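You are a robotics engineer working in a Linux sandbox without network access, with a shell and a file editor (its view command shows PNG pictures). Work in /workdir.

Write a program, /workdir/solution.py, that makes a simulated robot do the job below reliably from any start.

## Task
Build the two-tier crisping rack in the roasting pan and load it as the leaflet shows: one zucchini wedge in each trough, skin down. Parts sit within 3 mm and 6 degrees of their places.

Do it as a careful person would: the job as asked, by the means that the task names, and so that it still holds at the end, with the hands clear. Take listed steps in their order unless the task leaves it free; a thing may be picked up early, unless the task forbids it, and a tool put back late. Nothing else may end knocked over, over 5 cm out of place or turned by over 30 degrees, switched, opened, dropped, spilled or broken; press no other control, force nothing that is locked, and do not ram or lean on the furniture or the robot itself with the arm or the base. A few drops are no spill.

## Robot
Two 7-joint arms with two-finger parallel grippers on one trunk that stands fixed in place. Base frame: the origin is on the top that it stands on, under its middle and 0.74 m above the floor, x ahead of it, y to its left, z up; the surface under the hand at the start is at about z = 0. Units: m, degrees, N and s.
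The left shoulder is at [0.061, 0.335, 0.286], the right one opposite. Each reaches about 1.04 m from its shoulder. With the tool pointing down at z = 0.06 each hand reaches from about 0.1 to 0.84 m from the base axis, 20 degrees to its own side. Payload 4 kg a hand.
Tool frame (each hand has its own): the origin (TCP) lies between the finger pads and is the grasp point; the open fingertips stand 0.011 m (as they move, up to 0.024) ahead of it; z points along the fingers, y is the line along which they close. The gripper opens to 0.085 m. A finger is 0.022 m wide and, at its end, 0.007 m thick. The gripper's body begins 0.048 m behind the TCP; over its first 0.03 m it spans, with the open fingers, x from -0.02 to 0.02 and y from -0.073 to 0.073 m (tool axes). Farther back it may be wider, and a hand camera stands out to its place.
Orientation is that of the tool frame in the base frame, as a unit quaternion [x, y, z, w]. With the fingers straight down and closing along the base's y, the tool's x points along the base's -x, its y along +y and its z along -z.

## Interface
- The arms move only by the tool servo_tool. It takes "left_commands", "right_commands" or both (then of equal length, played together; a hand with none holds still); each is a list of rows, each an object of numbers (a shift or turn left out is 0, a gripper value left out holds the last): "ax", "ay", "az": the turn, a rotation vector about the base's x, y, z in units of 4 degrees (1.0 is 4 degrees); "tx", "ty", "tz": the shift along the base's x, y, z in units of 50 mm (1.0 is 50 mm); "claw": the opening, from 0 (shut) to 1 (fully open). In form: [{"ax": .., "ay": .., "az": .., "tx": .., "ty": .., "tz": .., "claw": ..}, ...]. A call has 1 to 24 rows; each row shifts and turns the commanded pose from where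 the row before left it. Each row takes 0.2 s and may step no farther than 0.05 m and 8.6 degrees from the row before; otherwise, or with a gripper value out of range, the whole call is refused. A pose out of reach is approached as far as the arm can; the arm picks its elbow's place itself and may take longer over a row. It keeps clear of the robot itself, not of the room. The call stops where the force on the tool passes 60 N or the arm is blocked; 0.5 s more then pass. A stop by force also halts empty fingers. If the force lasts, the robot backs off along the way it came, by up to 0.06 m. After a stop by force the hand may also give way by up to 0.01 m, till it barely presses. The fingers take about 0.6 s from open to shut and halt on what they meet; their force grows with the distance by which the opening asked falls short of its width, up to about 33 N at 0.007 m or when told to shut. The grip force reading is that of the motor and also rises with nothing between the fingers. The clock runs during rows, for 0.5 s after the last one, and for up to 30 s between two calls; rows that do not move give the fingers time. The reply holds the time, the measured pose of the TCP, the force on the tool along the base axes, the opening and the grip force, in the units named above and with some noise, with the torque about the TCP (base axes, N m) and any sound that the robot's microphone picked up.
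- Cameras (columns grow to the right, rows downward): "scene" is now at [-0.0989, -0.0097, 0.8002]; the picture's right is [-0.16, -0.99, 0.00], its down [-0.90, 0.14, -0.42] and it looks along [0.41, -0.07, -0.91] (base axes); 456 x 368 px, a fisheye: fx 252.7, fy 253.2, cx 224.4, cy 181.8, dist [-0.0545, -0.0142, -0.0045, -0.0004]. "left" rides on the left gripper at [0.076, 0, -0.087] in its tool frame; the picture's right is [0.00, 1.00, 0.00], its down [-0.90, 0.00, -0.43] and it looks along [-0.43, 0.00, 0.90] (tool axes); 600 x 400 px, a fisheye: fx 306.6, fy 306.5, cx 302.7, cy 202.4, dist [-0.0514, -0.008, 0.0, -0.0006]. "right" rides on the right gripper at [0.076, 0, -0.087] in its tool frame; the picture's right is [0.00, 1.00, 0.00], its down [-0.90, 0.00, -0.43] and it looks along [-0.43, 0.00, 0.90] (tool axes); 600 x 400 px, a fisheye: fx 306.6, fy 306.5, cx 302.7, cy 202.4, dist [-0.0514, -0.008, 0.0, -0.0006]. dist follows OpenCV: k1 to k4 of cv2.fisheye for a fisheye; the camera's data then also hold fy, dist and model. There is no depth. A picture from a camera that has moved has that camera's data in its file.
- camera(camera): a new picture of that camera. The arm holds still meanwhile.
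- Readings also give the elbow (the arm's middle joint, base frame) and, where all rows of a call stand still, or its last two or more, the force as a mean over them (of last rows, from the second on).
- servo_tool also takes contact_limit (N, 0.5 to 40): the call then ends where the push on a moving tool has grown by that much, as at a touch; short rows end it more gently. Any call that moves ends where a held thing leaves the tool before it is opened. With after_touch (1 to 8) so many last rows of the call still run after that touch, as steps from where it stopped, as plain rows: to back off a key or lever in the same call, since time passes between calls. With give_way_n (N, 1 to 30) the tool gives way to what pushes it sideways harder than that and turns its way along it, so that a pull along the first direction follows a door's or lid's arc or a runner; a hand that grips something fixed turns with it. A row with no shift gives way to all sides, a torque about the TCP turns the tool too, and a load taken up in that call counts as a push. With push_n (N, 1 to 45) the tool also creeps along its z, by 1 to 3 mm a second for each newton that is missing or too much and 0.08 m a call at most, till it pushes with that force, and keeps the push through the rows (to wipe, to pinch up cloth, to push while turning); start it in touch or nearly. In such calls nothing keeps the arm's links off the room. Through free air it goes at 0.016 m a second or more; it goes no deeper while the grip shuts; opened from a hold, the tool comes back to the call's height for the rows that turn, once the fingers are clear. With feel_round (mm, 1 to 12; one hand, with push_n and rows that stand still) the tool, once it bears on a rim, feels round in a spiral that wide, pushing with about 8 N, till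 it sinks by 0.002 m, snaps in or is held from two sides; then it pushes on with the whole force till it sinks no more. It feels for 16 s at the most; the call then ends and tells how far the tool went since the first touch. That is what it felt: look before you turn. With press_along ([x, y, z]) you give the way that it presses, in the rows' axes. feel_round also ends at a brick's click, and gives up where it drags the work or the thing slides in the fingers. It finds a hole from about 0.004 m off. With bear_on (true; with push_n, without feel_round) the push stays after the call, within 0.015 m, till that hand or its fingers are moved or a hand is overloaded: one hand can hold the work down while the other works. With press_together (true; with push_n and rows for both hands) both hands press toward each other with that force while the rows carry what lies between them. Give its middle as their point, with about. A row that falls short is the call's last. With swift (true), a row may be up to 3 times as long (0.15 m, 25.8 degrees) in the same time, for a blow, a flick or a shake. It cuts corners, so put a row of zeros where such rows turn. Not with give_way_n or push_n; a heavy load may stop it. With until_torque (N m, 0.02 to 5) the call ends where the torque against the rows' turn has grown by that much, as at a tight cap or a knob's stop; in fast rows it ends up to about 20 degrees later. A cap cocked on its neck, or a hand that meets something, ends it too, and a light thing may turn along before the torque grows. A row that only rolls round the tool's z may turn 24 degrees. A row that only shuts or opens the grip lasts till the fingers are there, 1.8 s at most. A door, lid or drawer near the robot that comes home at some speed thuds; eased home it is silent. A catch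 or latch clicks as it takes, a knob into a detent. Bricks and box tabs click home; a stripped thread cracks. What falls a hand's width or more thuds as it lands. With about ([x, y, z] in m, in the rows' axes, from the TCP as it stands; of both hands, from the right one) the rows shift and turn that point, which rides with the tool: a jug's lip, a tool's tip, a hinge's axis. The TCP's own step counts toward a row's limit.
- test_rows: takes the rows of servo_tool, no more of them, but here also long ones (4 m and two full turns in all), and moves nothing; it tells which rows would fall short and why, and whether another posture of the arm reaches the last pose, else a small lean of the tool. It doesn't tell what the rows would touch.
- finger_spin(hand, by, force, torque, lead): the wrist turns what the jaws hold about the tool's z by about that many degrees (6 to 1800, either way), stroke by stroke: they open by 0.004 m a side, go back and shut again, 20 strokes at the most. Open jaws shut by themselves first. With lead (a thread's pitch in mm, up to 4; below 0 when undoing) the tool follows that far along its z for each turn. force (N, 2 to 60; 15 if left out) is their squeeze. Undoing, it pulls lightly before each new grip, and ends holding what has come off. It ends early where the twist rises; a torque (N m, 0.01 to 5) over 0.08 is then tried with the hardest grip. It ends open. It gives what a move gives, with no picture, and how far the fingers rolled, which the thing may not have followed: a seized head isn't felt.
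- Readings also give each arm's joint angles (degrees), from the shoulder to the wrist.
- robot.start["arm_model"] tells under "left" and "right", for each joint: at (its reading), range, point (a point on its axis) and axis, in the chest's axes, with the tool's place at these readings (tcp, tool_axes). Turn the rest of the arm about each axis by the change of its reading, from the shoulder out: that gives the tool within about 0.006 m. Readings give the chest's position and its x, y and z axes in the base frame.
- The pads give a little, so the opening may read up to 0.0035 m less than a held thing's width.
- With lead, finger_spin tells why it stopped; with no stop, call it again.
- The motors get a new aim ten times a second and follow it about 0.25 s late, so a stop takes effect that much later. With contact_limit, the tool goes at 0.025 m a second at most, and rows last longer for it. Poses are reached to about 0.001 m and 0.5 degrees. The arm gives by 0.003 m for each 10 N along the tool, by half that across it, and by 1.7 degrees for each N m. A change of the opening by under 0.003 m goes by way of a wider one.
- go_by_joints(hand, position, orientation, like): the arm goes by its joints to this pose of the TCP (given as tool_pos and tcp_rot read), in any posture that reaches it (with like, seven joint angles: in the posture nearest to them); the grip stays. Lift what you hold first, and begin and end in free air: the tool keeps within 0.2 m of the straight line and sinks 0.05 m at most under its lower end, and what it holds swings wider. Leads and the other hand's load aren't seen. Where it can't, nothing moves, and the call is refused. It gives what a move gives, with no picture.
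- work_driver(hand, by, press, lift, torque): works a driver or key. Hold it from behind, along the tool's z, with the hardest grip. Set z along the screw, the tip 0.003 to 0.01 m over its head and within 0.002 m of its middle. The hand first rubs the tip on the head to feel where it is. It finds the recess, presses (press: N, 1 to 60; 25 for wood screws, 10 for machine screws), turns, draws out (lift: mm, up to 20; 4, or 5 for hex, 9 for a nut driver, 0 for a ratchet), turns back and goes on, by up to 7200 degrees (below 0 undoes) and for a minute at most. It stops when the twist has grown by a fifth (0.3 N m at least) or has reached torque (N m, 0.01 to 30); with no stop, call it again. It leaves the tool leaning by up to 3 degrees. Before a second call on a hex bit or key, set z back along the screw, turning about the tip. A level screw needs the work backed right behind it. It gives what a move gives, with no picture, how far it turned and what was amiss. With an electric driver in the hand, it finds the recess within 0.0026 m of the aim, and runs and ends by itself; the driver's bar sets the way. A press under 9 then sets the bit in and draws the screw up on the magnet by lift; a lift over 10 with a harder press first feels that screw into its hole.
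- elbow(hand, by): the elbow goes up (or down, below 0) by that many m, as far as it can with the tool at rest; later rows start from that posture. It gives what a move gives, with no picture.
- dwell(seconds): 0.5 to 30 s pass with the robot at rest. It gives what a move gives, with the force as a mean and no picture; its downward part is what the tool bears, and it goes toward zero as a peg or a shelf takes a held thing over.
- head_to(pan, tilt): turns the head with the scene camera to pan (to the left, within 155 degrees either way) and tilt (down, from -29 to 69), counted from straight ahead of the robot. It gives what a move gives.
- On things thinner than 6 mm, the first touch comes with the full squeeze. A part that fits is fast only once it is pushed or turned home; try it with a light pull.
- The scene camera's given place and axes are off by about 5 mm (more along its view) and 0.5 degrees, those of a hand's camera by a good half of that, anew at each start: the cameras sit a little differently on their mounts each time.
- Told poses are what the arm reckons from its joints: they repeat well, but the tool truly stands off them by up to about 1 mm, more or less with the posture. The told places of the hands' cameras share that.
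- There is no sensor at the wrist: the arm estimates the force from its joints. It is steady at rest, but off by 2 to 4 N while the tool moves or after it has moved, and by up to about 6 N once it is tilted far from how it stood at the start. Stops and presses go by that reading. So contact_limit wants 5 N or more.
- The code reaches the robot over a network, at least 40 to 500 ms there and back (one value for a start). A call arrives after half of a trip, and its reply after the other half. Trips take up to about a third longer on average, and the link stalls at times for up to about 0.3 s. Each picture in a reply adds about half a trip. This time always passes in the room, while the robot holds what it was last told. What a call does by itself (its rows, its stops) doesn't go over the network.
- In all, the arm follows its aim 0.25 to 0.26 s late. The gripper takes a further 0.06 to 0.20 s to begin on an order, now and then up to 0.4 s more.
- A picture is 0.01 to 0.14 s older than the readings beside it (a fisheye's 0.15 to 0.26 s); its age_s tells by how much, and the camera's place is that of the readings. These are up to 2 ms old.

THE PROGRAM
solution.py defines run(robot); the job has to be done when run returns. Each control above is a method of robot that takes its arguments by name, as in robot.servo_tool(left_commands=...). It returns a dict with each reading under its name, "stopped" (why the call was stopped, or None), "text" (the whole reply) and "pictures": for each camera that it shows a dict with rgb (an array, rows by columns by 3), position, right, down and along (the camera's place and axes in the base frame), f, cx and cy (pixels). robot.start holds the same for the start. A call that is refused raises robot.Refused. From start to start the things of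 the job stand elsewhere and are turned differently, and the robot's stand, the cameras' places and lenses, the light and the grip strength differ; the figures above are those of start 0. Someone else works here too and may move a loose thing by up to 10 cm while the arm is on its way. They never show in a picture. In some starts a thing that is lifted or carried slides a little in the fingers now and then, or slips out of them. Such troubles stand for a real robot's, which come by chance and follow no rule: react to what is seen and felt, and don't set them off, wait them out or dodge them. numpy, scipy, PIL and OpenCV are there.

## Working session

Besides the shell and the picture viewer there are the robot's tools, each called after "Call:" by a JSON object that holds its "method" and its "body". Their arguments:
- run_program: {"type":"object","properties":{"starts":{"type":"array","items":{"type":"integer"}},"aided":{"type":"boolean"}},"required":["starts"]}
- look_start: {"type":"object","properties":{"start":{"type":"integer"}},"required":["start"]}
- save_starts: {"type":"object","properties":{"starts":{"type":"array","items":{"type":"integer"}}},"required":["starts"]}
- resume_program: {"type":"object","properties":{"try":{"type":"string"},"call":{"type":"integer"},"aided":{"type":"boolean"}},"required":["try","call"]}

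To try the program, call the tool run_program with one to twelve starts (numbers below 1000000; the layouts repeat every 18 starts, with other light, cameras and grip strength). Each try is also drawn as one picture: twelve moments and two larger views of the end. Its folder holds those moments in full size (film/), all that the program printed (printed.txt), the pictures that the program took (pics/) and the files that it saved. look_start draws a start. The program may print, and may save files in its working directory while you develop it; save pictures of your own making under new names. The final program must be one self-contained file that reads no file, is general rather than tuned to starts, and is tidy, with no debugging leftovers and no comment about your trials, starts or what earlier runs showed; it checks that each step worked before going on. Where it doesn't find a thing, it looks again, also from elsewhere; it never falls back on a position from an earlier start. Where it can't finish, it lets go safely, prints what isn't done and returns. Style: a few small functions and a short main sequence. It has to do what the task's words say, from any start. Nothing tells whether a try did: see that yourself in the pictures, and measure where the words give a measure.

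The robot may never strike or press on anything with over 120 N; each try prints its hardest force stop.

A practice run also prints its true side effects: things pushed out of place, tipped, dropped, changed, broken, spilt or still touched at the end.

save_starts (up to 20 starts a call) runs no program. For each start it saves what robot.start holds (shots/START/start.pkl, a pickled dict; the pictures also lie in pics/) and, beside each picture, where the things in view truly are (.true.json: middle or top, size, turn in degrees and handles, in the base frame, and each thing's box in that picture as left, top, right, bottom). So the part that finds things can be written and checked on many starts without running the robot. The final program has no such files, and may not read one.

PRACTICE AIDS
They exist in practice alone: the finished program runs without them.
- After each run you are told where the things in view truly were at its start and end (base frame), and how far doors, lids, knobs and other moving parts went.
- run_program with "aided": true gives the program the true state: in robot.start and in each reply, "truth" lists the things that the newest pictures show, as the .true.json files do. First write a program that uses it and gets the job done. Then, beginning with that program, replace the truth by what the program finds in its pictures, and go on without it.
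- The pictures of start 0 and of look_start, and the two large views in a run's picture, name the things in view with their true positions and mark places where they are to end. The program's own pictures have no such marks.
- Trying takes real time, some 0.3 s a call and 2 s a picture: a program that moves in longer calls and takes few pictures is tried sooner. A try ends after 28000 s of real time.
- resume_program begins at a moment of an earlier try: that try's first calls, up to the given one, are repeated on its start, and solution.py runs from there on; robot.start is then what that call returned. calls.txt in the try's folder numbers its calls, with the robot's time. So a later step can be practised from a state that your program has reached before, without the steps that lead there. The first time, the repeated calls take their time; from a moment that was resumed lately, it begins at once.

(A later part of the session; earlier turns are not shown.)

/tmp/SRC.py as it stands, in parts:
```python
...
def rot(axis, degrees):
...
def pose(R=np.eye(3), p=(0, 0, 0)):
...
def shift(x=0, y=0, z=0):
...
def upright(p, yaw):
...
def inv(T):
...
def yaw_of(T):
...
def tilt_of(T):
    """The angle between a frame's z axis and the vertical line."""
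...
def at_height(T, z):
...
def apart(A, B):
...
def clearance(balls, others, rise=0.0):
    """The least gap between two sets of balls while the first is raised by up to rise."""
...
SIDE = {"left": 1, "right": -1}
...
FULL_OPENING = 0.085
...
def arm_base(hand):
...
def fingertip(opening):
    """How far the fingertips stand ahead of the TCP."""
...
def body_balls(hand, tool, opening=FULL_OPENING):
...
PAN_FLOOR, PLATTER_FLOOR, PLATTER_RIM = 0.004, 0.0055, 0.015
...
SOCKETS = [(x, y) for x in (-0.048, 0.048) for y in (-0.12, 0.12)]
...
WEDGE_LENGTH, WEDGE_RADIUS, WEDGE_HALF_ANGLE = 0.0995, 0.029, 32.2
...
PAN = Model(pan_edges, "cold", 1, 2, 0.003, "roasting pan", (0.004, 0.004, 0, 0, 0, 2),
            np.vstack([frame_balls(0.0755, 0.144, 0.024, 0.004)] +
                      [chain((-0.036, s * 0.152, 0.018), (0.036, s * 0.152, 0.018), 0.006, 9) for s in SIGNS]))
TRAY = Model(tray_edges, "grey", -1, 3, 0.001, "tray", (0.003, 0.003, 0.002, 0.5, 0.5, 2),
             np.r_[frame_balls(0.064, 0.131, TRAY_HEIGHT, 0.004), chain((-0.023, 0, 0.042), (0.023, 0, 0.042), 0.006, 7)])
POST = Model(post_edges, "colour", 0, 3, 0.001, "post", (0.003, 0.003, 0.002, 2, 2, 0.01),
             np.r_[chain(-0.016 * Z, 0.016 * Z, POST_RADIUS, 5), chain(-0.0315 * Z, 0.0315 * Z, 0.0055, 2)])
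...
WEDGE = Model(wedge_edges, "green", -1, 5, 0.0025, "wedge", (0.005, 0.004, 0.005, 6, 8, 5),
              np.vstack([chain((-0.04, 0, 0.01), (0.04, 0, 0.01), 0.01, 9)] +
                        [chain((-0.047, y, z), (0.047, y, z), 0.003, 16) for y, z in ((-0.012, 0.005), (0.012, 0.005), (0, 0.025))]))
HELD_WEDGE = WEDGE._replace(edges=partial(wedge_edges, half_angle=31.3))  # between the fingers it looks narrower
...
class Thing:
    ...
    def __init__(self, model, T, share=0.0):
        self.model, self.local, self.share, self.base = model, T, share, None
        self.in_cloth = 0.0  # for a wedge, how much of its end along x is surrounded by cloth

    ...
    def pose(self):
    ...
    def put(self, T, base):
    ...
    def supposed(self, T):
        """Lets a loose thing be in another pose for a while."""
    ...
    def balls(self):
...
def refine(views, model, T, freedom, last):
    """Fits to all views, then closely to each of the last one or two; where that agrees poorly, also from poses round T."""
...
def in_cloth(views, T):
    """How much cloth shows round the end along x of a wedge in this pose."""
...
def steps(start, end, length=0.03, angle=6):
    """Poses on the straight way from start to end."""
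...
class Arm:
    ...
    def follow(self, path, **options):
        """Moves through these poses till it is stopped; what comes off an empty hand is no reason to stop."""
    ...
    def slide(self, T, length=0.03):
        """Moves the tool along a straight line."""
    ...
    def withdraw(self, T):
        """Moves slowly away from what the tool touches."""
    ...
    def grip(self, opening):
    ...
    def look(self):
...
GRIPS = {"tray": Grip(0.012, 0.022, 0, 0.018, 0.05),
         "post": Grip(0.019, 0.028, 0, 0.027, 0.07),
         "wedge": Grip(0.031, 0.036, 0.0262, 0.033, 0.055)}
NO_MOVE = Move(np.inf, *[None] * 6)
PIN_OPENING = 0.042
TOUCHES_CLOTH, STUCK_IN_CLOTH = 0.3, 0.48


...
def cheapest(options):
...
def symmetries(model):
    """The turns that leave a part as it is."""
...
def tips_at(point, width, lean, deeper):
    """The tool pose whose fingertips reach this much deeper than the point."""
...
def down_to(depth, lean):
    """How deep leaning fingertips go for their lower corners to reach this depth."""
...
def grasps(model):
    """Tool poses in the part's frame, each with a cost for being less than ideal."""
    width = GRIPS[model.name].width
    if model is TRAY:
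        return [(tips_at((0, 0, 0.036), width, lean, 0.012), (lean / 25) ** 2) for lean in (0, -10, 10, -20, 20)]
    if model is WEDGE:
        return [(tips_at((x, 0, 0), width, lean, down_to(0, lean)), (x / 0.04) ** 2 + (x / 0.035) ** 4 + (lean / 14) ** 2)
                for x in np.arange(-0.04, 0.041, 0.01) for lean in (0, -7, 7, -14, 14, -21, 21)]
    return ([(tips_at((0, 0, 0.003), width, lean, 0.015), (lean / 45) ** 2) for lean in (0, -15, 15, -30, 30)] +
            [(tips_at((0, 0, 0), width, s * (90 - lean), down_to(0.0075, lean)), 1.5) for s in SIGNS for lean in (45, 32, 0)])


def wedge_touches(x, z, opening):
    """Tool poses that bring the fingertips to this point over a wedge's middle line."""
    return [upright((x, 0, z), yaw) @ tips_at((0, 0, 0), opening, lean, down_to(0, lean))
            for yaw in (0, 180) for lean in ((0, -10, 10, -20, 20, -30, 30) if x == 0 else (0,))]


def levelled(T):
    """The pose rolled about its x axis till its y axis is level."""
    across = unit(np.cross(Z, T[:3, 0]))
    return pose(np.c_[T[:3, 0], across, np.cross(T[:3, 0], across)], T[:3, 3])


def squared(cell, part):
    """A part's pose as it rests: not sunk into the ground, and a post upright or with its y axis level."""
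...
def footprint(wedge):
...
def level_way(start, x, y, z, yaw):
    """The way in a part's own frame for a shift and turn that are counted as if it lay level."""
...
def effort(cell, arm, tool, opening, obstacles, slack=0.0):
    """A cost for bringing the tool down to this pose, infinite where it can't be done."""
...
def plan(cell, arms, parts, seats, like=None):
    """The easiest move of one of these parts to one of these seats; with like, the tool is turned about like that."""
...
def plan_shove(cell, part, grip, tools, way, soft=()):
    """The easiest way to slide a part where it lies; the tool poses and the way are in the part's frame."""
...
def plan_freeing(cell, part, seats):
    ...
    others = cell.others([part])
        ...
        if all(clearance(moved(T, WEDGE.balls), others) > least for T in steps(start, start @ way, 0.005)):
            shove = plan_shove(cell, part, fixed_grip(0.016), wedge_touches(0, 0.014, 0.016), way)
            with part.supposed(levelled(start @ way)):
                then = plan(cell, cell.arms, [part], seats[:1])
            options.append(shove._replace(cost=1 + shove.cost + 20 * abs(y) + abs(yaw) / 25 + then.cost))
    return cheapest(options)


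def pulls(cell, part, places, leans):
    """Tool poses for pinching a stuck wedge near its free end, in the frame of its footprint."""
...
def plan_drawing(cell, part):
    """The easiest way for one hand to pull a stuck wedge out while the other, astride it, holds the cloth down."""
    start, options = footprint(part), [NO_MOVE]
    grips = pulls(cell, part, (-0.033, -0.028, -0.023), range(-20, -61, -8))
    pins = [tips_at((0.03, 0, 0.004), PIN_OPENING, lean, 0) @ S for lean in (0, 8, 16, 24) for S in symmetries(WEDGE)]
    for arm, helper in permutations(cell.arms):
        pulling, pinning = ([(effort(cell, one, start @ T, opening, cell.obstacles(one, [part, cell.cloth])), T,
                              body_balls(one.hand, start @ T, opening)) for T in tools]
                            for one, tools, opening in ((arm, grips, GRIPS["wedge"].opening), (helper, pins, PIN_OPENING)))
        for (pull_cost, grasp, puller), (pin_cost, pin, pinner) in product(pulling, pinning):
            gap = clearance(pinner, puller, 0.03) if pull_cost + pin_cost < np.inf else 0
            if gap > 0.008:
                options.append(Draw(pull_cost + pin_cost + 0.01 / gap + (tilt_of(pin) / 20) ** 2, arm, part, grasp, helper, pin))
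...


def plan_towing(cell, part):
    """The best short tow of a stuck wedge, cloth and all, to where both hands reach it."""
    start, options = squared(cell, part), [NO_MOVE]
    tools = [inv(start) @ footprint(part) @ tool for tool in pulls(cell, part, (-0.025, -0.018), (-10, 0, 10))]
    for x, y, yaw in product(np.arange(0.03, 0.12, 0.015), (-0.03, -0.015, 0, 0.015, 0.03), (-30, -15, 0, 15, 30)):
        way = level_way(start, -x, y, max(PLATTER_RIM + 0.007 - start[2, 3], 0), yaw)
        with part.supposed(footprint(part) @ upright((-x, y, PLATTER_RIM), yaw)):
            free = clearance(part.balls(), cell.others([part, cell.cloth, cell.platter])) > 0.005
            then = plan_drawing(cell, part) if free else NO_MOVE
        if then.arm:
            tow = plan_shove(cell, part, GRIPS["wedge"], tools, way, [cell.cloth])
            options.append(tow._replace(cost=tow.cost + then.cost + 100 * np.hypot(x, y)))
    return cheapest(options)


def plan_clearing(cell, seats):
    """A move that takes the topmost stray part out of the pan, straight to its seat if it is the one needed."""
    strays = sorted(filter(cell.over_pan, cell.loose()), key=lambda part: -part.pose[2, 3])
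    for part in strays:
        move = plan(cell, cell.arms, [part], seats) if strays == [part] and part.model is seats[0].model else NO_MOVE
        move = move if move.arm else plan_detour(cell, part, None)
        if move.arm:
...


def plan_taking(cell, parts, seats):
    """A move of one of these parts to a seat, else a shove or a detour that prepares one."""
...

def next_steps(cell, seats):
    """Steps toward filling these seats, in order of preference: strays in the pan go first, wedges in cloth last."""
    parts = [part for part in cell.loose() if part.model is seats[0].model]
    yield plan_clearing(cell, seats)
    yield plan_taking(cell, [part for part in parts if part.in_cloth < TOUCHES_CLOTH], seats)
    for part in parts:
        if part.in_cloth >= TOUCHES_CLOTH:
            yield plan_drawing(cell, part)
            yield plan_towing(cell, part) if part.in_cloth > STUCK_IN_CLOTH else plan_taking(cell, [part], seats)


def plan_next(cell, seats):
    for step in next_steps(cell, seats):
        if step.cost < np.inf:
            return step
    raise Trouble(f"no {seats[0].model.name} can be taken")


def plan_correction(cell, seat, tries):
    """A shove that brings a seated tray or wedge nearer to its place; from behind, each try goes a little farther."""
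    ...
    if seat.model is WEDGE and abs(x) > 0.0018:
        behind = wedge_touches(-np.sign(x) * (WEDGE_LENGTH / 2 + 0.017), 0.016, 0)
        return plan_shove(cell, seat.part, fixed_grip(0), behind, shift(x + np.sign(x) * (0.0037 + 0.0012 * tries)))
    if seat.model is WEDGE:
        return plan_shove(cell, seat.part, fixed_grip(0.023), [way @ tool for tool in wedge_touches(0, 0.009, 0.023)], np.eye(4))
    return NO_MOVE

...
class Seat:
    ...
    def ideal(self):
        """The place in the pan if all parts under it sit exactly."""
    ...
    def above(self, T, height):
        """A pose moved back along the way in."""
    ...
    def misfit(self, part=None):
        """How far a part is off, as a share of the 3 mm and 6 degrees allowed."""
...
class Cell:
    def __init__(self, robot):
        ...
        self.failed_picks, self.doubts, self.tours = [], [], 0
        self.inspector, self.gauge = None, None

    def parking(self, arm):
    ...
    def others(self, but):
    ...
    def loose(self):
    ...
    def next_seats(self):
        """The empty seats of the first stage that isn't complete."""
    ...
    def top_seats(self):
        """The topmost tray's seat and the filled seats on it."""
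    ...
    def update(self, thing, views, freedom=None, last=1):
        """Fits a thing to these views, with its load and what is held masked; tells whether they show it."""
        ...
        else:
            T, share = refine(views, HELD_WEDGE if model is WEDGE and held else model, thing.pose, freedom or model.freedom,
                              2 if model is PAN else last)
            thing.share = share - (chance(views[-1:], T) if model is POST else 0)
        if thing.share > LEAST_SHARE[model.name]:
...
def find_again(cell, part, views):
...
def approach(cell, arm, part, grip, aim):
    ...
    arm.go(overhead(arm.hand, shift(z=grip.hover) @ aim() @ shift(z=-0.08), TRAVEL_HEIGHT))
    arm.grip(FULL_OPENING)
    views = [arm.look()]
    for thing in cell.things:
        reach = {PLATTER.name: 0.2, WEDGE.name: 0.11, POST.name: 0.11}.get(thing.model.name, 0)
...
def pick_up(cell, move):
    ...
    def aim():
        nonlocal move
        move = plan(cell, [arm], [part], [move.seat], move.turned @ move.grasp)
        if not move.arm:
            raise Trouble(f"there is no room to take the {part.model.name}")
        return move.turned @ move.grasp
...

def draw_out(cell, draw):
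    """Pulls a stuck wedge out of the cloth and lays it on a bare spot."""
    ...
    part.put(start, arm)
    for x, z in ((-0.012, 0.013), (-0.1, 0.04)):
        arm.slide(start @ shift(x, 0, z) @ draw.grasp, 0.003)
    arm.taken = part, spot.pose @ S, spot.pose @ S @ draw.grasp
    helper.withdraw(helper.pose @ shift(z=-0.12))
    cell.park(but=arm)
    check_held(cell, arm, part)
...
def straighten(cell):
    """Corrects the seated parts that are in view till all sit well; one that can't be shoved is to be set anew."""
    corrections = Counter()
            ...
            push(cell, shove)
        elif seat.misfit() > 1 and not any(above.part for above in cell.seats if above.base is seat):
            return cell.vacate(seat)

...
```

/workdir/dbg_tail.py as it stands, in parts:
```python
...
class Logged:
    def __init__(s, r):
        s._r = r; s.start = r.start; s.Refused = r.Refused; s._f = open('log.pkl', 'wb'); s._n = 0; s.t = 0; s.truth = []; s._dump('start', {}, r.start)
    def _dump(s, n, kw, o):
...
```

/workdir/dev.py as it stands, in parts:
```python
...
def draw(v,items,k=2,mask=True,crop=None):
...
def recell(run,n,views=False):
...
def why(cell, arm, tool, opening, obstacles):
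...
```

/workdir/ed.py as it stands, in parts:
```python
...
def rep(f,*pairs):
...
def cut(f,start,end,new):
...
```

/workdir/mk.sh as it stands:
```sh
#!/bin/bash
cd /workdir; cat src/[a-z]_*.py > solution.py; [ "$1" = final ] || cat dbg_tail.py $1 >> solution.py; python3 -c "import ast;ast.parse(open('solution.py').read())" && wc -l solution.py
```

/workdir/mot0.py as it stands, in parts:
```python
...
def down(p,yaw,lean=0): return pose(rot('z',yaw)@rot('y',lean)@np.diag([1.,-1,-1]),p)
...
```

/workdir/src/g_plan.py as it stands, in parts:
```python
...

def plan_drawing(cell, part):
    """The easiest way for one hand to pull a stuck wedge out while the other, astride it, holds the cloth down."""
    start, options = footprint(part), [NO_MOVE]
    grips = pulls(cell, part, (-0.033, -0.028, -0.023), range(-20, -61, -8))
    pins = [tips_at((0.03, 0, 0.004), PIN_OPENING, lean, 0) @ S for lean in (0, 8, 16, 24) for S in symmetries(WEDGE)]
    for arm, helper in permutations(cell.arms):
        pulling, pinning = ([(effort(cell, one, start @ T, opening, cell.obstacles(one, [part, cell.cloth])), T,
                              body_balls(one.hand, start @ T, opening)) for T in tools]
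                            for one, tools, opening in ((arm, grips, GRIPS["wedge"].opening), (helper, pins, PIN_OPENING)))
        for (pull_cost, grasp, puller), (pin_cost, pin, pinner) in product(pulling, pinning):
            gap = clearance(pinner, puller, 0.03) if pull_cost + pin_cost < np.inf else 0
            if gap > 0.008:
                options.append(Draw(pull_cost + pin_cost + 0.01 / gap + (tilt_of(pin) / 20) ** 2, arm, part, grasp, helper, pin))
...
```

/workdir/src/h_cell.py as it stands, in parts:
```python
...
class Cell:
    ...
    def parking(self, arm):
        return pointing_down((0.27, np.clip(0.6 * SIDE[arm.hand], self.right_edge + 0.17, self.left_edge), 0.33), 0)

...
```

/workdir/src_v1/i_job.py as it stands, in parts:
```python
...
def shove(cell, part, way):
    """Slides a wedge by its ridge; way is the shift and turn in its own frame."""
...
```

```bash
cd /workdir && cp -r src src_v4 && cat > e3.py <<'E'
from ed import *
rep('g','for lean in (0, -7, 7, -14, 14, -21, 21)]','for lean in range(-35, 36, 7)]',
'''            options.append(shove._replace(cost=1 + shove.cost + 20 * abs(y) + abs(yaw) / 25 + then.cost))''',
'''            options.append(shove._replace(cost=1 + part.shoves + shove.cost + 20 * abs(y) + abs(yaw) / 25 + then.cost))''',
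'''TOUCHES_CLOTH, STUCK_IN_CLOTH = 0.3, 0.48
''','''PULL = (shift(-0.012, 0, 0.013), shift(-0.055, 0, 0.027), shift(-0.09, 0, 0.06))
TOUCHES_CLOTH, STUCK_IN_CLOTH = 0.3, 0.48
''',
'''        pulling, pinning = ([(effort(cell, one, start @ T, opening, cell.obstacles(one, [part, cell.cloth])), T,
                              body_balls(one.hand, start @ T, opening)) for T in tools]
                            for one, tools, opening in ((arm, grips, GRIPS["wedge"].opening), (helper, pins, PIN_OPENING)))
''','''        pulling = feasible(arm, grips, GRIPS["wedge"].opening, (np.eye(4), *PULL))
        pinning = feasible(helper, pins, PIN_OPENING, [np.eye(4)]) if pulling else []
''','''            gap = clearance(pinner, puller, 0.03) if pull_cost + pin_cost < np.inf else 0
''','''            gap = clearance(pinner, puller, 0.03)
''','''    start, options = footprint(part), [NO_MOVE]
    grips =''','''    def feasible(arm, tools, opening, ways):
        obstacles = cell.obstacles(arm, [part, cell.cloth])
        costs = [max(effort(cell, arm, start @ way @ T, opening, obstacles) for way in ways) for T in tools]
        return [(cost, T, body_balls(arm.hand, start @ T, opening)) for cost, T in zip(costs, tools) if cost < np.inf]

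    start, options = footprint(part), [NO_MOVE]
    grips =''',
'''    """The best short tow of a stuck wedge, cloth and all, to where both hands reach it."""''',
'''    """The best short tow of a stuck wedge, cloth and all, to where both hands reach it even if it springs back a little."""''',
'np.arange(0.03, 0.12, 0.015)','np.arange(0.03, 0.13, 0.015)',
'upright((-x, y, PLATTER_RIM), yaw)','upright((0.01 - x, y, PLATTER_RIM), yaw)',
'''        behind = wedge_touches(-np.sign(x) * (WEDGE_LENGTH / 2 + 0.017), 0.016, 0)
''','''        behind = [upright((-np.sign(x) * (WEDGE_LENGTH / 2 + 0.017), 0, 0.016), yaw) @ pose(rot(X, roll)) @ tips_at((0, 0, 0), 0, 0, 0)
                  for yaw in (0, 180) for roll in (0, -12, 12, -24, 24)]
''')
cut('g','def wedge_touches(x, z, opening):','def levelled(T):','''def astride(z, opening):
    """Tool poses that bring the fingertips to this height on either side of a wedge's middle."""
    return [S @ tips_at((0, 0, z), opening, lean, down_to(0, lean)) for S in symmetries(WEDGE) for lean in range(-30, 31, 10)]


''')
rep('g','wedge_touches(0, 0.014, 0.016)','astride(0.014, 0.016)','wedge_touches(0, 0.009, 0.023)','astride(0.009, 0.023)')
cut('g','def next_steps(cell, seats):','def plan_next(cell, seats):','''def next_steps(cell, seats):
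    """Steps toward filling these seats, in order of preference.

    Strays in the pan go first. A wedge in cloth goes last, but one that is stuck is freed before the posts are in the way."""
    model = seats[0].model
    parts = [part for part in cell.loose() if part.model is model]
    yield plan_clearing(cell, seats)
    if model is POST and len(seats) == len(SOCKETS):
        yield from (way(cell, part) for part in cell.loose() if part.in_cloth > STUCK_IN_CLOTH for way in (plan_drawing, plan_towing))
    yield plan_taking(cell, [part for part in parts if part.in_cloth < TOUCHES_CLOTH], seats)
    for part in parts:
        if part.in_cloth >= TOUCHES_CLOTH:
            yield plan_drawing(cell, part)
            yield plan_towing(cell, part) if part.in_cloth > STUCK_IN_CLOTH else plan_taking(cell, [part], seats)


''')
rep('e','''        self.model, self.local, self.share, self.base = model, T, share, None
''','''        self.model, self.local, self.share, self.base, self.shoves = model, T, share, None, 0
''')
rep('h','''            T, share = refine(views, HELD_WEDGE if model is WEDGE and held else model, thing.pose, freedom or model.freedom,
                              2 if model is PAN else last)
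''','''            guesses = [thing.pose] + [levelled(thing.pose)] * (model is WEDGE and not thing.base and bool(abs(thing.pose[2, 1]) > 0.1))
            T, share = max((refine(views, HELD_WEDGE if model is WEDGE and held else model, guess, freedom or model.freedom,
                                   2 if model is PAN else last) for guess in guesses), key=lambda found: found[1])
''','''        self.inspector, self.gauge = None, None
''','''        self.inspector, self.gauge, self.cloth_dragged = None, None, np.zeros(2)
''')
rep('i','''        move = plan(cell, [arm], [part], [move.seat], move.turned @ move.grasp)
        if not move.arm:
''','''        like = move.turned @ move.grasp
        move = plan(cell, [arm], [part], [move.seat], like)
        if not move.arm:
            cell.failed_picks.append(like)
''','''    arm.grip(FULL_OPENING)
    find_again(cell, part, [arm.look()])
''','''    part.shoves += 1
    cell.cloth_dragged += (part.pose - start)[:2, 3] * (part.in_cloth > STUCK_IN_CLOTH)
    arm.grip(FULL_OPENING)
    find_again(cell, part, [arm.look()])
''','''    for x, z in ((-0.012, 0.013), (-0.1, 0.04)):
        arm.slide(start @ shift(x, 0, z) @ draw.grasp, 0.003)
''','''    for way in PULL:
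        arm.slide(start @ way @ draw.grasp, 0.003)
''','''    helper.withdraw(helper.pose @ shift(z=-0.12))
''','''    push_cloth_back(cell, helper, part)
    helper.withdraw(helper.pose @ shift(z=-0.12))
''','''def draw_out(cell, draw):''','''def push_cloth_back(cell, helper, part):
    """Lets the fingers that held the cloth down push it back, if it has been dragged far."""
    start = at_height(helper.pose, PLATTER_RIM + 0.008 + fingertip(PIN_OPENING))
    end = shift(*-1.2 * cell.cloth_dragged) @ start
    if apart(start, end) > 0.07 and effort(cell, helper, end, PIN_OPENING, cell.obstacles(helper, [part, cell.cloth])) < np.inf:
        helper.follow(steps(helper.pose, start, 0.008) + steps(start, end, 0.008), contact_limit=15)
        cell.cloth_dragged = np.zeros(2)


def draw_out(cell, draw):''','''        elif seat.misfit() > 1 and not any(above.part for above in cell.seats if above.base is seat):
''','''        elif seat.model is TRAY and seat.misfit() > 1 and len(cell.top_seats()) == 1:
''','''one that can't be shoved is to be set anew''','''an empty tray that can't be shoved is to be set anew''')
E
python3 e3.py && ./mk.sh && cat > t75.py <<'E'
from dev import *
for run,n in (('039_start10',246),('038_start11',286)):
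    c,V=recell(run,n,True)
    for p in c.loose():
        if p.model is WEDGE:
            p.local=max((p.pose@S for S in symmetries(WEDGE)),key=partial(in_cloth,V)); p.in_cloth=in_cloth(V,p.pose)
    t=time.time(); s=plan_next(c,c.next_seats()); print(run,type(s).__name__,s.cost,s.part.pose[:3,3],time.time()-t)
    if type(s) is Shove:
        print(s.way[:3,3],yaw_of(s.way)); s.part.local=squared(c,s.part)@s.way; print(s.part.pose[:3,3]); s.part.local[2,3]=0.012
        d=plan_drawing(c,s.part); print(d.cost,tilt_of(d.grasp),tilt_of(d.pin),d.grasp[:3,3])
c=recell('039_start7',1087); s=plan_next(c,c.next_seats()); print(type(s).__name__,s.cost,s.part.pose[:3,3],s.arm.hand,tilt_of(s.grasp))
c=recell('039_start7',470)
for seat in c.stages[1]:
    for x in (-0.003,0.003):
        seat.part.put(seat.ideal@shift(x),seat.part.base); s=plan_correction(c,seat,0); print(seat.offset[1,3],x,round(s.cost,1),s.arm.hand,round(tilt_of(s.grasp)),end=' | ')
E
python3 t75.py; python3 t69.py 0 5 7 9 13 | cut -c1-250
```

```text
1688 solution.py
039_start10 Shove 15.325245436736974 [0.2928 0.7497 0.006 ] 18.833350658416748
[-0.1209  0.0005  0.0059] -2.2075774721154606e-16
[0.2902 0.6297 0.022 ]
2.434073519207737 44.0 7.999999999999981 [-0.0561  0.      0.0337]
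038_start11 Shove 11.298151719102167 [0.2481 0.6843 0.0064] 9.095648288726807
[-0.0463 -0.0296  0.0122] 29.814660268921667
[0.242  0.6306 0.022 ]
L0  1.2 0.7 0.8 0.5 0.8 0.6 Draw(r 3.5 lean 27 pin 15) 0.5
L5  0.5 0.3 0.7 0.5 0.4 Shove(l 6.7 [0, -19, -1] 0 6s) 0.6 Draw(r 2.5 lean 27 pin 15)
L7  Shove(r 6.9 [0, 6, 0] -11 4s) 1.8 6.2 0.9 0.6 Draw(r 3.8 lean 36 pin 7) 1.0 Shove(l 4.5 [0, -12, -1] 0 4s)
L9  0.4 0.5 0.9 NONE(0.14,0.24) 0.7 0.9 Draw(r 3.5 lean 27 pin 15) Shove(r 4.2 [0, -12, 0] 0 8s)
L13  0.5 1.2 0.5 Shove(l 4.2 [0, -19, 0] 0 7s) 0.5 0.8 0.8 Draw(r 2.0 lean 27 pin 7)Traceback (most recent call last):
  File "/workdir/t75.py", line 10, in <module>
    d=plan_drawing(c,s.part); print(d.cost,tilt_of(d.grasp),tilt_of(d.pin),d.grasp[:3,3])
                                           ~~~~~~~^^^^^^^^^
  File "/tmp/SRC.py", line 55, in tilt_of
    return np.degrees(np.arccos(min(abs(T[2, 2]), 1)))
                                        ~^^^^^^
TypeError: 'NoneType' object is not subscriptable
```

```bash
cd /workdir && cat t69.py; grep -E "PICK wedge" runs/039_start9/notes.txt | cut -c1-130; cat > t75.py <<'E'
from dev import *
c,V=recell('038_start11',286,True)
for p in c.loose():
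    if p.model is WEDGE:
        p.local=max((p.pose@S for S in symmetries(WEDGE)),key=partial(in_cloth,V)); p.in_cloth=in_cloth(V,p.pose)
s=plan_next(c,c.next_seats()); p=s.part; T=squared(c,p)@s.way; print(c.platter.pose[:3,3],T[:3,3],yaw_of(T))
for z in (0.010,0.012,0.015):
  for dx in (0,0.005,0.01):
    p.local=upright((*T[:2,3],z),yaw_of(T))@shift(dx); d=plan_drawing(c,p); print(z,dx,round(d.cost,1),end=' | ')
p.local=upright((*T[:2,3],0.012),yaw_of(T)); print()
for g in pulls(c,p,(-0.033,),(-44,-52)): print(why(c,c.arms[1],footprint(p)@g,0.036,c.obstacles(c.arms[1],[p,c.cloth])))
c=recell('039_start7',1087); s=plan_next(c,c.next_seats()); print(type(s).__name__,s.cost,s.part.pose[:3,3],s.arm.hand,tilt_of(s.grasp))
c=recell('039_start7',470)
for seat in c.stages[1]:
    for x in (-0.003,0.003):
        seat.part.put(seat.ideal@shift(x),seat.part.base); s=plan_correction(c,seat,0); print(seat.offset[1,3],x,round(s.cost,1),s.arm.hand,round(tilt_of(s.grasp)),end=' | ')
E
python3 t75.py
```

```text
from dev import *
# each wedge alone: what would be done
for k,c in layouts():
    if sys.argv[1:] and str(k) not in sys.argv[1:]: continue
    ws=[p for p in c.loose() if p.model is WEDGE]
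    for p in ws:
        m=np.mean(p.red,axis=1); p.in_cloth=m.max()
        if m.argmax()==0: p.local=p.local@pose(rot(Z,180))
    tray=[p for p in c.loose() if p.model is TRAY][0]; c.seats[0].take(tray,c.seats[0].pose); seats=c.next_seats()
    rest=[t for t in c.things if t.model is not WEDGE]; s=''
    for p in ws:
        c.things=rest+[p]; t0=time.time()
        try: st=plan_next(c,seats)
        except Trouble: s+=' NONE(%.2f,%.2f)'%tuple(p.pose[:2,3]); continue
        if type(st) is Move: s+=' %.1f%s'%(st.cost,'' if st.seat.base else 'detour')
        elif type(st) is Shove: s+=' %s(%s %.1f %s %d %.0fs)'%('Tow' if p.in_cloth>0.48 else 'Shove',st.arm.hand[0],st.cost,(st.way[:3,3]*1000).round().astype(int).tolist(),yaw_of(st.way),time.time()-t0)
        else: s+=' Draw(%s %.1f lean %d pin %d)'%(st.arm.hand[0],st.cost,tilt_of(st.grasp),tilt_of(st.pin))
    print('L%d'%k,s,flush=True)
 90   144 PICK wedge left cost 0.4 [0.491, 0.318, 0.008] yaw 23 lean 0 off 0 -> wedge on the lower tray [0.0, -0.087]
119   194 PICK wedge right cost 0.4 [0.319, 0.198, 0.014] yaw 133 lean 0 off 0 -> wedge on the lower tray [0.0, 0.087]
149   250 PICK wedge right cost 2.6 [0.261, 0.319, 0.012] yaw 139 lean 0 off 0 -> wedge on the lower tray [0.0, 0.036]
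178   300 PICK wedge right cost 3.0 [0.114, 0.062, -0.002] yaw 89 lean 0 off 0 -> wedge on the lower tray [0.0, -0.036]
503   800 PICK wedge left cost 1.0 [0.41, 0.432, 0.001] yaw -44 lean 7 off 0 -> wedge on the upper tray [0.0, 0.087]
532   849 PICK wedge right cost 2.6 [0.143, 0.239, -0.001] yaw 78 lean 7 off -30 -> wedge on the upper tray [0.0, -0.087]
581   936 PICK wedge right cost 3.6 [0.485, 0.21, -0.0] yaw 96 lean 0 off -10 -> wedge on the upper tray [0.0, 0.036]
641  1055 PICK wedge right cost 5.1 [0.182, 0.472, 0.0] yaw -60 lean 21 off 32 -> wedge on the upper tray [0.0, -0.036]
[0.3186 0.5295 0.    ] [0.242  0.6306 0.022 ] 79.90610859041163
0.01 0 inf | 0.01 0.005 6.2 | 0.01 0.01 5.9 | 0.012 0 inf | 0.012 0.005 5.5 | 0.012 0.01 5.2 | 0.015 0 inf | 0.015 0.005 4.9 | 0.015 0.01 4.6 | 
q [79, 79, 32, 1, 25, -2] marg 13/18 fing 5.6 body -0.8 self 100.0 low 9.8 floor 2.6
q [79, 79, 32, 1, 25, 178] marg -16/-16 fing 5.6 body -0.8 self 100.0 low 5.9 floor 2.6
q [79, 76, 47, 8, 5, -8] marg -7/-2 fing 1.0 body -0.4 self 100.0 low 5.1 floor 2.4
q [79, 76, 47, 8, 5, 172] marg -10/-13 fing 1.0 body -1.8 self 100.0 low -13.3 floor 2.4
Move 2.768132800445849 [0.2608 0.5384 0.0099] left 0.0
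-0.036 -0.003 0.3 right 0 | -0.036 0.003 0.3 right 0 | 0.036 -0.003 0.3 right 0 | 0.036 0.003 0.3 right 0 | -0.087 -0.003 0.8 right 12 | -0.087 0.003 0.8 right 12 | 0.087 -0.003 0.8 left 24 | 0.087 0.003 0.8 left 24 | 
```

```bash
cd /workdir && cat > e4.py <<'E'
from ed import *
cut('g','def plan_towing(cell, part):','def plan_clearing(cell, seats):','''def plan_towing(cell, part):
    """The best short tow of a stuck wedge, cloth and all, to where it can be drawn out even if it springs back a little."""
    def drawing_cost(x, y, yaw):
        with part.supposed(footprint(part) @ upright((x, y, PLATTER_RIM - 0.002), yaw)):
            free = clearance(part.balls(), cell.others([part, cell.cloth, cell.platter])) > 0.005
            return plan_drawing(cell, part).cost if free else np.inf

    start, best = squared(cell, part), NO_MOVE
    tools = [inv(start) @ footprint(part) @ tool for tool in pulls(cell, part, (-0.025, -0.018), (-10, 0, 10))]
    for x, y, yaw in product(np.arange(0, 0.13, 0.015), (0, -0.015, 0.015, -0.03, 0.03), (0, -15, 15, -30, 30)):
        way = level_way(start, -x, y, max(PLATTER_RIM + 0.007 - start[2, 3], 0), yaw)
        cost = 100 * np.hypot(x, y)
        for back in (0.008, 0):
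            cost += drawing_cost(back - x, y, yaw) / 2 if cost < best.cost else np.inf
        if cost < best.cost:
            tow = plan_shove(cell, part, GRIPS["wedge"], tools, way, [cell.cloth])
            best = cheapest([best, tow._replace(cost=tow.cost + cost)])
    return best


''')
E
python3 e4.py; ./mk.sh; python3 t74.py 039_start7 1087 "(0.16,0.415)" | cut -c1-150 | grep -v "  inf"; cat > t75.py <<'E'
from dev import *
for run,n in (('039_start10',246),('038_start11',286)):
    c,V=recell(run,n,True)
    for p in c.loose():
        if p.model is WEDGE:
            p.local=max((p.pose@S for S in symmetries(WEDGE)),key=partial(in_cloth,V)); p.in_cloth=in_cloth(V,p.pose)
    t=time.time(); s=plan_next(c,c.next_seats()); print(run,type(s).__name__,s.cost,s.part.pose[:3,3],time.time()-t)
    if type(s) is Shove:
        print(s.way[:3,3],yaw_of(s.way)); s.part.local=squared(c,s.part)@s.way; print(s.part.pose[:3,3]); s.part.local[2,3]=0.012
        d=plan_drawing(c,s.part); print(d.cost,tilt_of(d.grasp),tilt_of(d.pin),d.grasp[:3,3])
E
python3 t75.py; sed -n 205,222p runs/039_start10/calls.txt | cut -c1-80 | tail -3; grep -n "^246 " runs/039_start10/notes.txt | tail -1
```

```text
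1693 solution.py
[0.1597 0.4163 0.0006] -80.58989070552208 [0.3179 0.3765 0.    ] -0.17142911104805528
left pickable 11 both 11
  2.4 place 1.7 pen 4.4 yaw 98 lean -28 off 23 q [76, 38, 141, -26, 28, 3] marg 2/4 fing 5.8 body 22.6 self 68.6 low 10.9 floor 1.5
  1.9 place 0.6 pen 5.1 yaw 98 lean -28 off 33 q [77, 38, 139, -24, 29, 2] marg 4/6 fing 7.3 body 23.6 self 100.0 low 11.1 floor 1.6
  3.1 place 2.1 pen 4.1 yaw 98 lean -28 off 13 q [76, 38, 143, -28, 26, 5] marg 0/2 fing 4.1 body 21.6 self 60.3 low 10.8 floor 1.4
  1.6 place 1.0 pen 6.7 yaw 98 lean -28 off 43 q [78, 38, 138, -22, 31, 1] marg 5/7 fing 9.0 body 24.7 self 100.0 low 11.2 floor 1.8
  1.8 place 1.5 pen 6.6 yaw 98 lean -35 off 24 q [79, 43, 135, -22, 37, 1] marg 8/9 fing 6.0 body 20.6 self 100.0 low 8.0 floor 1.5
  2.2 place 2.2 pen 6.3 yaw 98 lean -35 off 14 q [78, 43, 137, -23, 35, 2] marg 6/7 fing 4.4 body 19.5 self 66.5 low 7.9 floor 1.4
right pickable 0 both 0
free 9.659533600984334 ('left', array([ 0.    , -0.006 ,  0.0002]), np.float64(-1.3314854446670487e-15))
detour 7.805138849845335 ('left', array([0.086, 0.48 , 0.   ]))
039_start10 Shove 14.951816367806968 [0.2928 0.7497 0.006 ] 26.377952814102173
[-0.1209  0.0005  0.0059] -2.2075774721154606e-16
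[0.2902 0.6297 0.022 ]
2.434073519207737 44.0 7.999999999999981 [-0.0561  0.      0.0337]
038_start11 Move 0.1578168984548779 [0.1379 0.0733 0.0333] 12.049303531646729
220 338.5 s servo_tool
221 340.1 s servo_tool
222 341.1 s dwell
111:246   374 PICK post right cost 0.1 [0.169, 0.132, 0.036] yaw 90 lean 0 off 0 -> post [-0.048, -0.12]
```

```bash
cd /workdir && sed -i "s/(('039_start10',246),('038_start11',286))/(('038_start11',629),('039_start10',559))/" t75.py && python3 t75.py
```

```text
Traceback (most recent call last):
  File "/workdir/t75.py", line 7, in <module>
    t=time.time(); s=plan_next(c,c.next_seats()); print(run,type(s).__name__,s.cost,s.part.pose[:3,3],time.time()-t)
                     ~~~~~~~~~^^^^^^^^^^^^^^^^^^
  File "/tmp/SRC.py", line 1076, in plan_next
    raise Trouble(f"no {seats[0].model.name} can be taken")
dev.Trouble: no wedge can be taken
```

Call:
{"method": "resume_program", "body": {"try": "039_start10", "call": 246, "aided": true}}

```text
start 10: the program crashed; ended at 374 s after 0 calls; force stops 0; side effects: none; picture: runs/040_start10/film.png
truly, at the start (base frame, m): roasting pan middle [0.302, 0.285, 0.012], turned -90.0 degrees; trough tray middle [0.28, -0.05, 0.036], turned -90.0 degrees; zucchini wedge middle [0.184, 0.706, 0.025], turned -129.0 degrees; zucchini wedge middle [0.155, 0.585, 0.015], turned 159.0 degrees; zucchini wedge middle [0.257, 0.601, 0.028], turned 86.0 degrees; zucchini wedge middle [0.29, 0.514, 0.028], turned 71.0 degrees; trough tray middle [0.418, -0.05, 0.036], turned -90.0 degrees; zucchini wedge middle [0.419, 0.743, 0.015], turned -29.0 degrees; zucchini wedge middle [0.383, 0.599, 0.028], turned -94.0 degrees; zucchini wedge middle [0.446, 0.285, 0.015],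 turned 69.0 degrees; zucchini wedge middle [0.292, 0.752, 0.024], turned 178.0 degrees; rack post middle [0.095, -0.115, 0.037], turned -35.0 degrees; rack post middle [0.168, 0.132, 0.037], turned -171.0 degrees; rack post middle [0.103, -0.178, 0.037], turned -1.0 degrees; rack post middle [0.138, -0.176, 0.037], turned -155.0 degrees; orange t-shirt middle [0.281, 0.836, 0.032], its own corners (two of the hem, then the upper outer ends) [[0.359, 0.84, 0.001], [0.288, 0.832, 0.001], [0.232, 0.934, 0.001], [0.34, 0.757, 0.001]], the middle of its top edge [0.199, 0.86, 0.005], 20% lying open
truly, at the end (base frame, m): roasting pan middle [0.302, 0.285, 0.012], turned -90.0 degrees; trough tray middle [0.28, -0.05, 0.036], turned -90.0 degrees; zucchini wedge middle [0.301, 0.249, 0.026], turned -91.0 degrees; zucchini wedge middle [0.155, 0.585, 0.015], turned 159.0 degrees; zucchini wedge middle [0.304, 0.373, 0.026], turned 89.0 degrees; zucchini wedge middle [0.303, 0.32, 0.026], turned 90.0 degrees; trough tray middle [0.302, 0.284, 0.028], turned -91.0 degrees; zucchini wedge middle [0.419, 0.743, 0.015], turned -29.0 degrees; zucchini wedge middle [0.301, 0.197, 0.026], turned -91.0 degrees; zucchini wedge middle [0.446, 0.285, 0.015], turned 69.0 degrees; zucchini wedge middle [0.292, 0.752, 0.024], turned 178.0 degrees; rack post middle [0.095, -0.115, 0.037], turned -35.0 degrees; rack post middle [0.168, 0.132, 0.037], turned -171.0 degrees; rack post middle [0.103, -0.178, 0.037], turned -1.0 degrees; rack post middle [0.138, -0.176, 0.037], turned -155.0 degrees; draining platter middle [0.32, 0.575, 0.008], turned -90.0 degrees
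Traceback (most recent call last):
  File "solution.py", line 1692, in run
    _f(_R)
    ~~^^^^
  File "solution.py", line 1598, in run
    cell, setbacks = Cell(robot), Counter()
                     ~~~~^^^^^^^
  File "solution.py", line 1155, in __init__
    self.arms = [Arm(robot, hand) for hand in SIDE]
                 ~~~^^^^^^^^^^^^^
  File "solution.py", line 708, in __init__
    self.mount, self.gain = inv(self.pose) @ camera_pose(robot.start["pictures"][hand]), None
                                                         ~~~~~~~~~~~~~~~~~~~~~~~^^^^^^
KeyError: 'right'
```

```bash
cd /workdir && python3 - <<'E'
from ed import *
rep('dbg_tail.py',"s._r = r; s.start = r.start;","s._r = r; s.start = dict(r.start); s.start['pictures'] = {h: r.start.get('pictures', {}).get(h) or r.camera(camera=h)['pictures'][h] for h in SIDE}; s.start.update({k: v for k, v in (r.dwell(seconds=0.5) if 'left_tool_pos' not in r.start else {}).items() if k != 'pictures'});")
E
./mk.sh; cat > t76.py <<'E'
from dev import *
c,V=recell('038_start11',629,True)
p=[p for p in c.loose() if p.model is WEDGE][0]
p.local=max((p.pose@S for S in symmetries(WEDGE)),key=partial(in_cloth,V)); F=footprint(p); print(F[:3,3],yaw_of(F))
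for yaw in (15,30,45):
  print('yaw',yaw)
  for y in (0,-0.015,-0.03,-0.045):
    r=[]
    for x in np.arange(0.02,0.11,0.01):
        p.local=F@upright((-x,y,0.013),yaw); r.append('%5.1f'%plan_drawing(c,p).cost)
    print('%.3f'%y,*r)
p.local=F@upright((-0.045,-0.03,0.013),30)
for g in pulls(c,p,(-0.033,),(-36,-44))[::2]:
  for w in (np.eye(4),*PULL):
    T=footprint(p)@w@g; a=c.arms[1]; print(why(c,a,T,0.036,c.obstacles(a,[p,c.cloth])),[('%s %.0f'%(t.model.name[:3],1000*clearance(body_balls('right',T,0.036),t.balls(),0.1))) for t in c.things if t is not p and t is not c.cloth and clearance(body_balls('right',T,0.036),t.balls(),0.1)<0.01],'%.0f %.0f'%(1000*clearance(body_balls('right',T),arm_base('left'),0.1),1000*clearance(body_balls('right',T),body_balls('left',c.parking(c.arms[0])),0.1)))
E
python3 t76.py
```

```text
1693 solution.py
[0.2481 0.6843 0.    ] 49.906108590411634
yaw 15
0.000   inf   inf   inf   inf   inf   inf   inf   inf   inf
-0.015   inf   inf   inf   inf   inf   inf   inf   inf   inf
-0.030   inf   inf   inf   inf   inf   inf   inf   inf   inf
-0.045   inf   inf   inf   inf   inf   inf   inf   inf   inf
yaw 30
0.000   inf   inf   inf   inf   inf   inf   inf   inf   inf
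-0.015   inf   inf   inf   inf   inf   inf   inf   inf   inf
-0.030   inf   4.6   4.4   inf   inf   inf   inf   inf   inf
-0.045   4.9   4.5   inf   inf   inf   inf   inf   inf   inf
yaw 45
0.000   3.6   2.7   3.5   7.9   inf   inf   5.6   inf   inf
-0.015   inf   5.5   2.9   2.5   4.0   inf   inf   inf   inf
-0.030   6.8   4.7   inf   5.8   inf   inf   inf   inf   inf
-0.045   3.6   inf   9.1   inf   inf   inf   7.2   inf   inf
q [79, 90, 0, 1, 54, -1] marg -14/-14 fing 9.0 body 1.9 self 100.0 low 15.0 floor 3.7 [] 5 14
q [79, 85, 9, 1, 49, -1] marg -5/-14 fing 16.1 body 2.0 self 100.0 low 28.0 floor 16.7 [] 7 14
q [79, 71, 41, 1, 33, -2] marg 21/25 fing 23.0 body 1.7 self 100.0 low 42.0 floor 30.7 [] 12 14
q [79, 62, 54, 1, 28, -2] marg 16/23 fing 54.3 body 0.7 self 100.0 low 75.0 floor 63.7 [] 19 13
q [79, 79, 32, 1, 25, -2] marg 13/18 fing 8.1 body 3.7 self 100.0 low 10.8 floor 3.6 [] 7 16
q [79, 75, 39, 2, 22, -2] marg 10/16 fing 15.6 body 2.0 self 100.0 low 23.8 floor 16.6 [] 6 14
q [79, 67, 56, 3, 13, -3] marg 1/7 fing 22.8 body 3.0 self 100.0 low 37.8 floor 30.6 [] 7 15
q [79, 59, 67, 4, 10, -5] marg -2/4 fing 54.2 body 9.2 self 100.0 low 70.8 floor 63.6 [] 13 21
```

```bash
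cd /workdir && cat > e5.py <<'E'
from ed import *
cut('g','def plan_drawing(cell, part):','    for arm, helper in permutations(cell.arms):','''def plan_drawing(cell, part):
    """The easiest way for one hand to pull a stuck wedge out while the other, astride it, holds the cloth down."""
    def feasible(arm, tools, opening, ways=()):
        obstacles = cell.obstacles(arm, [part, cell.cloth])
        return [(cost, T, body_balls(arm.hand, start @ T, opening))
                for T in tools for cost in [effort(cell, arm, start @ T, opening, obstacles)] if cost < np.inf and
                all(clearance(body_balls(arm.hand, start @ way @ T, opening), obstacles, 0.1) > 0.004 for way in ways)]

    start, options = footprint(part), [NO_MOVE]
    grips = pulls(cell, part, (-0.033, -0.028, -0.023), range(-20, -61, -8))
    pins = [tips_at((0.03, 0, 0.004), PIN_OPENING, lean, 0) @ S for lean in (0, 8, 16, 24) for S in symmetries(WEDGE)]
''')
rep('g','(np.eye(4), *PULL))','PULL)','PIN_OPENING, [np.eye(4)]) if pulling','PIN_OPENING) if pulling','(0, -15, 15, -30, 30)):','range(-45, 46, 15)):',
'cost = 100 * np.hypot(x, y)\n','cost = 100 * np.hypot(x, y) + abs(yaw) / 25\n')
rep('h','np.clip(0.6 * SIDE[arm.hand],','np.clip(0.06 + 0.66 * SIDE[arm.hand],')
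E
python3 e5.py; ./mk.sh; python3 t76.py | head -16; python3 t75.py
```

```text
1694 solution.py
[0.2481 0.6843 0.    ] 49.906108590411634
yaw 15
0.000   inf   inf   inf   inf   inf   inf   inf   inf   inf
-0.015   inf   inf   inf   inf   inf   inf   inf   inf   inf
-0.030   inf   inf   inf   inf   inf   inf   inf   inf   inf
-0.045   inf   inf   inf   inf   inf   inf   inf   inf   inf
yaw 30
0.000   inf   inf   inf   inf   inf   inf   inf   inf   inf
-0.015   inf   inf   inf   inf   inf   inf   inf   inf   inf
-0.030   inf   inf   inf   inf   inf   inf   inf   inf   inf
-0.045   4.9   4.5   inf   inf   inf   inf   inf   inf   inf
yaw 45
0.000   3.6   2.7   3.5   7.9   inf   inf   5.6   inf   inf
-0.015   inf   5.5   2.9   2.5   4.0   inf   inf   inf   inf
-0.030   6.8   4.7   inf   5.8   inf   inf   inf   inf   inf
-0.045   3.6   inf   9.1   inf   inf   inf   7.1   inf   inf
038_start11 Shove 8.021043227331646 [0.2481 0.6843 0.0064] 4.408804416656494
[-0.0314  0.0004  0.0127] 44.703860022571
[0.2287 0.6614 0.022 ]
2.343983901457103 52.0 0.0 [-0.0617  0.      0.0326]
039_start10 Shove 16.361491751281505 [0.2928 0.7497 0.006 ] 13.557413816452026
[-0.1209  0.0154  0.0047] -2.2075774721154606e-16
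[0.2752 0.63   0.022 ]
3.4752128564169684 44.0 7.999999999999981 [-0.0511  0.      0.0333]
```

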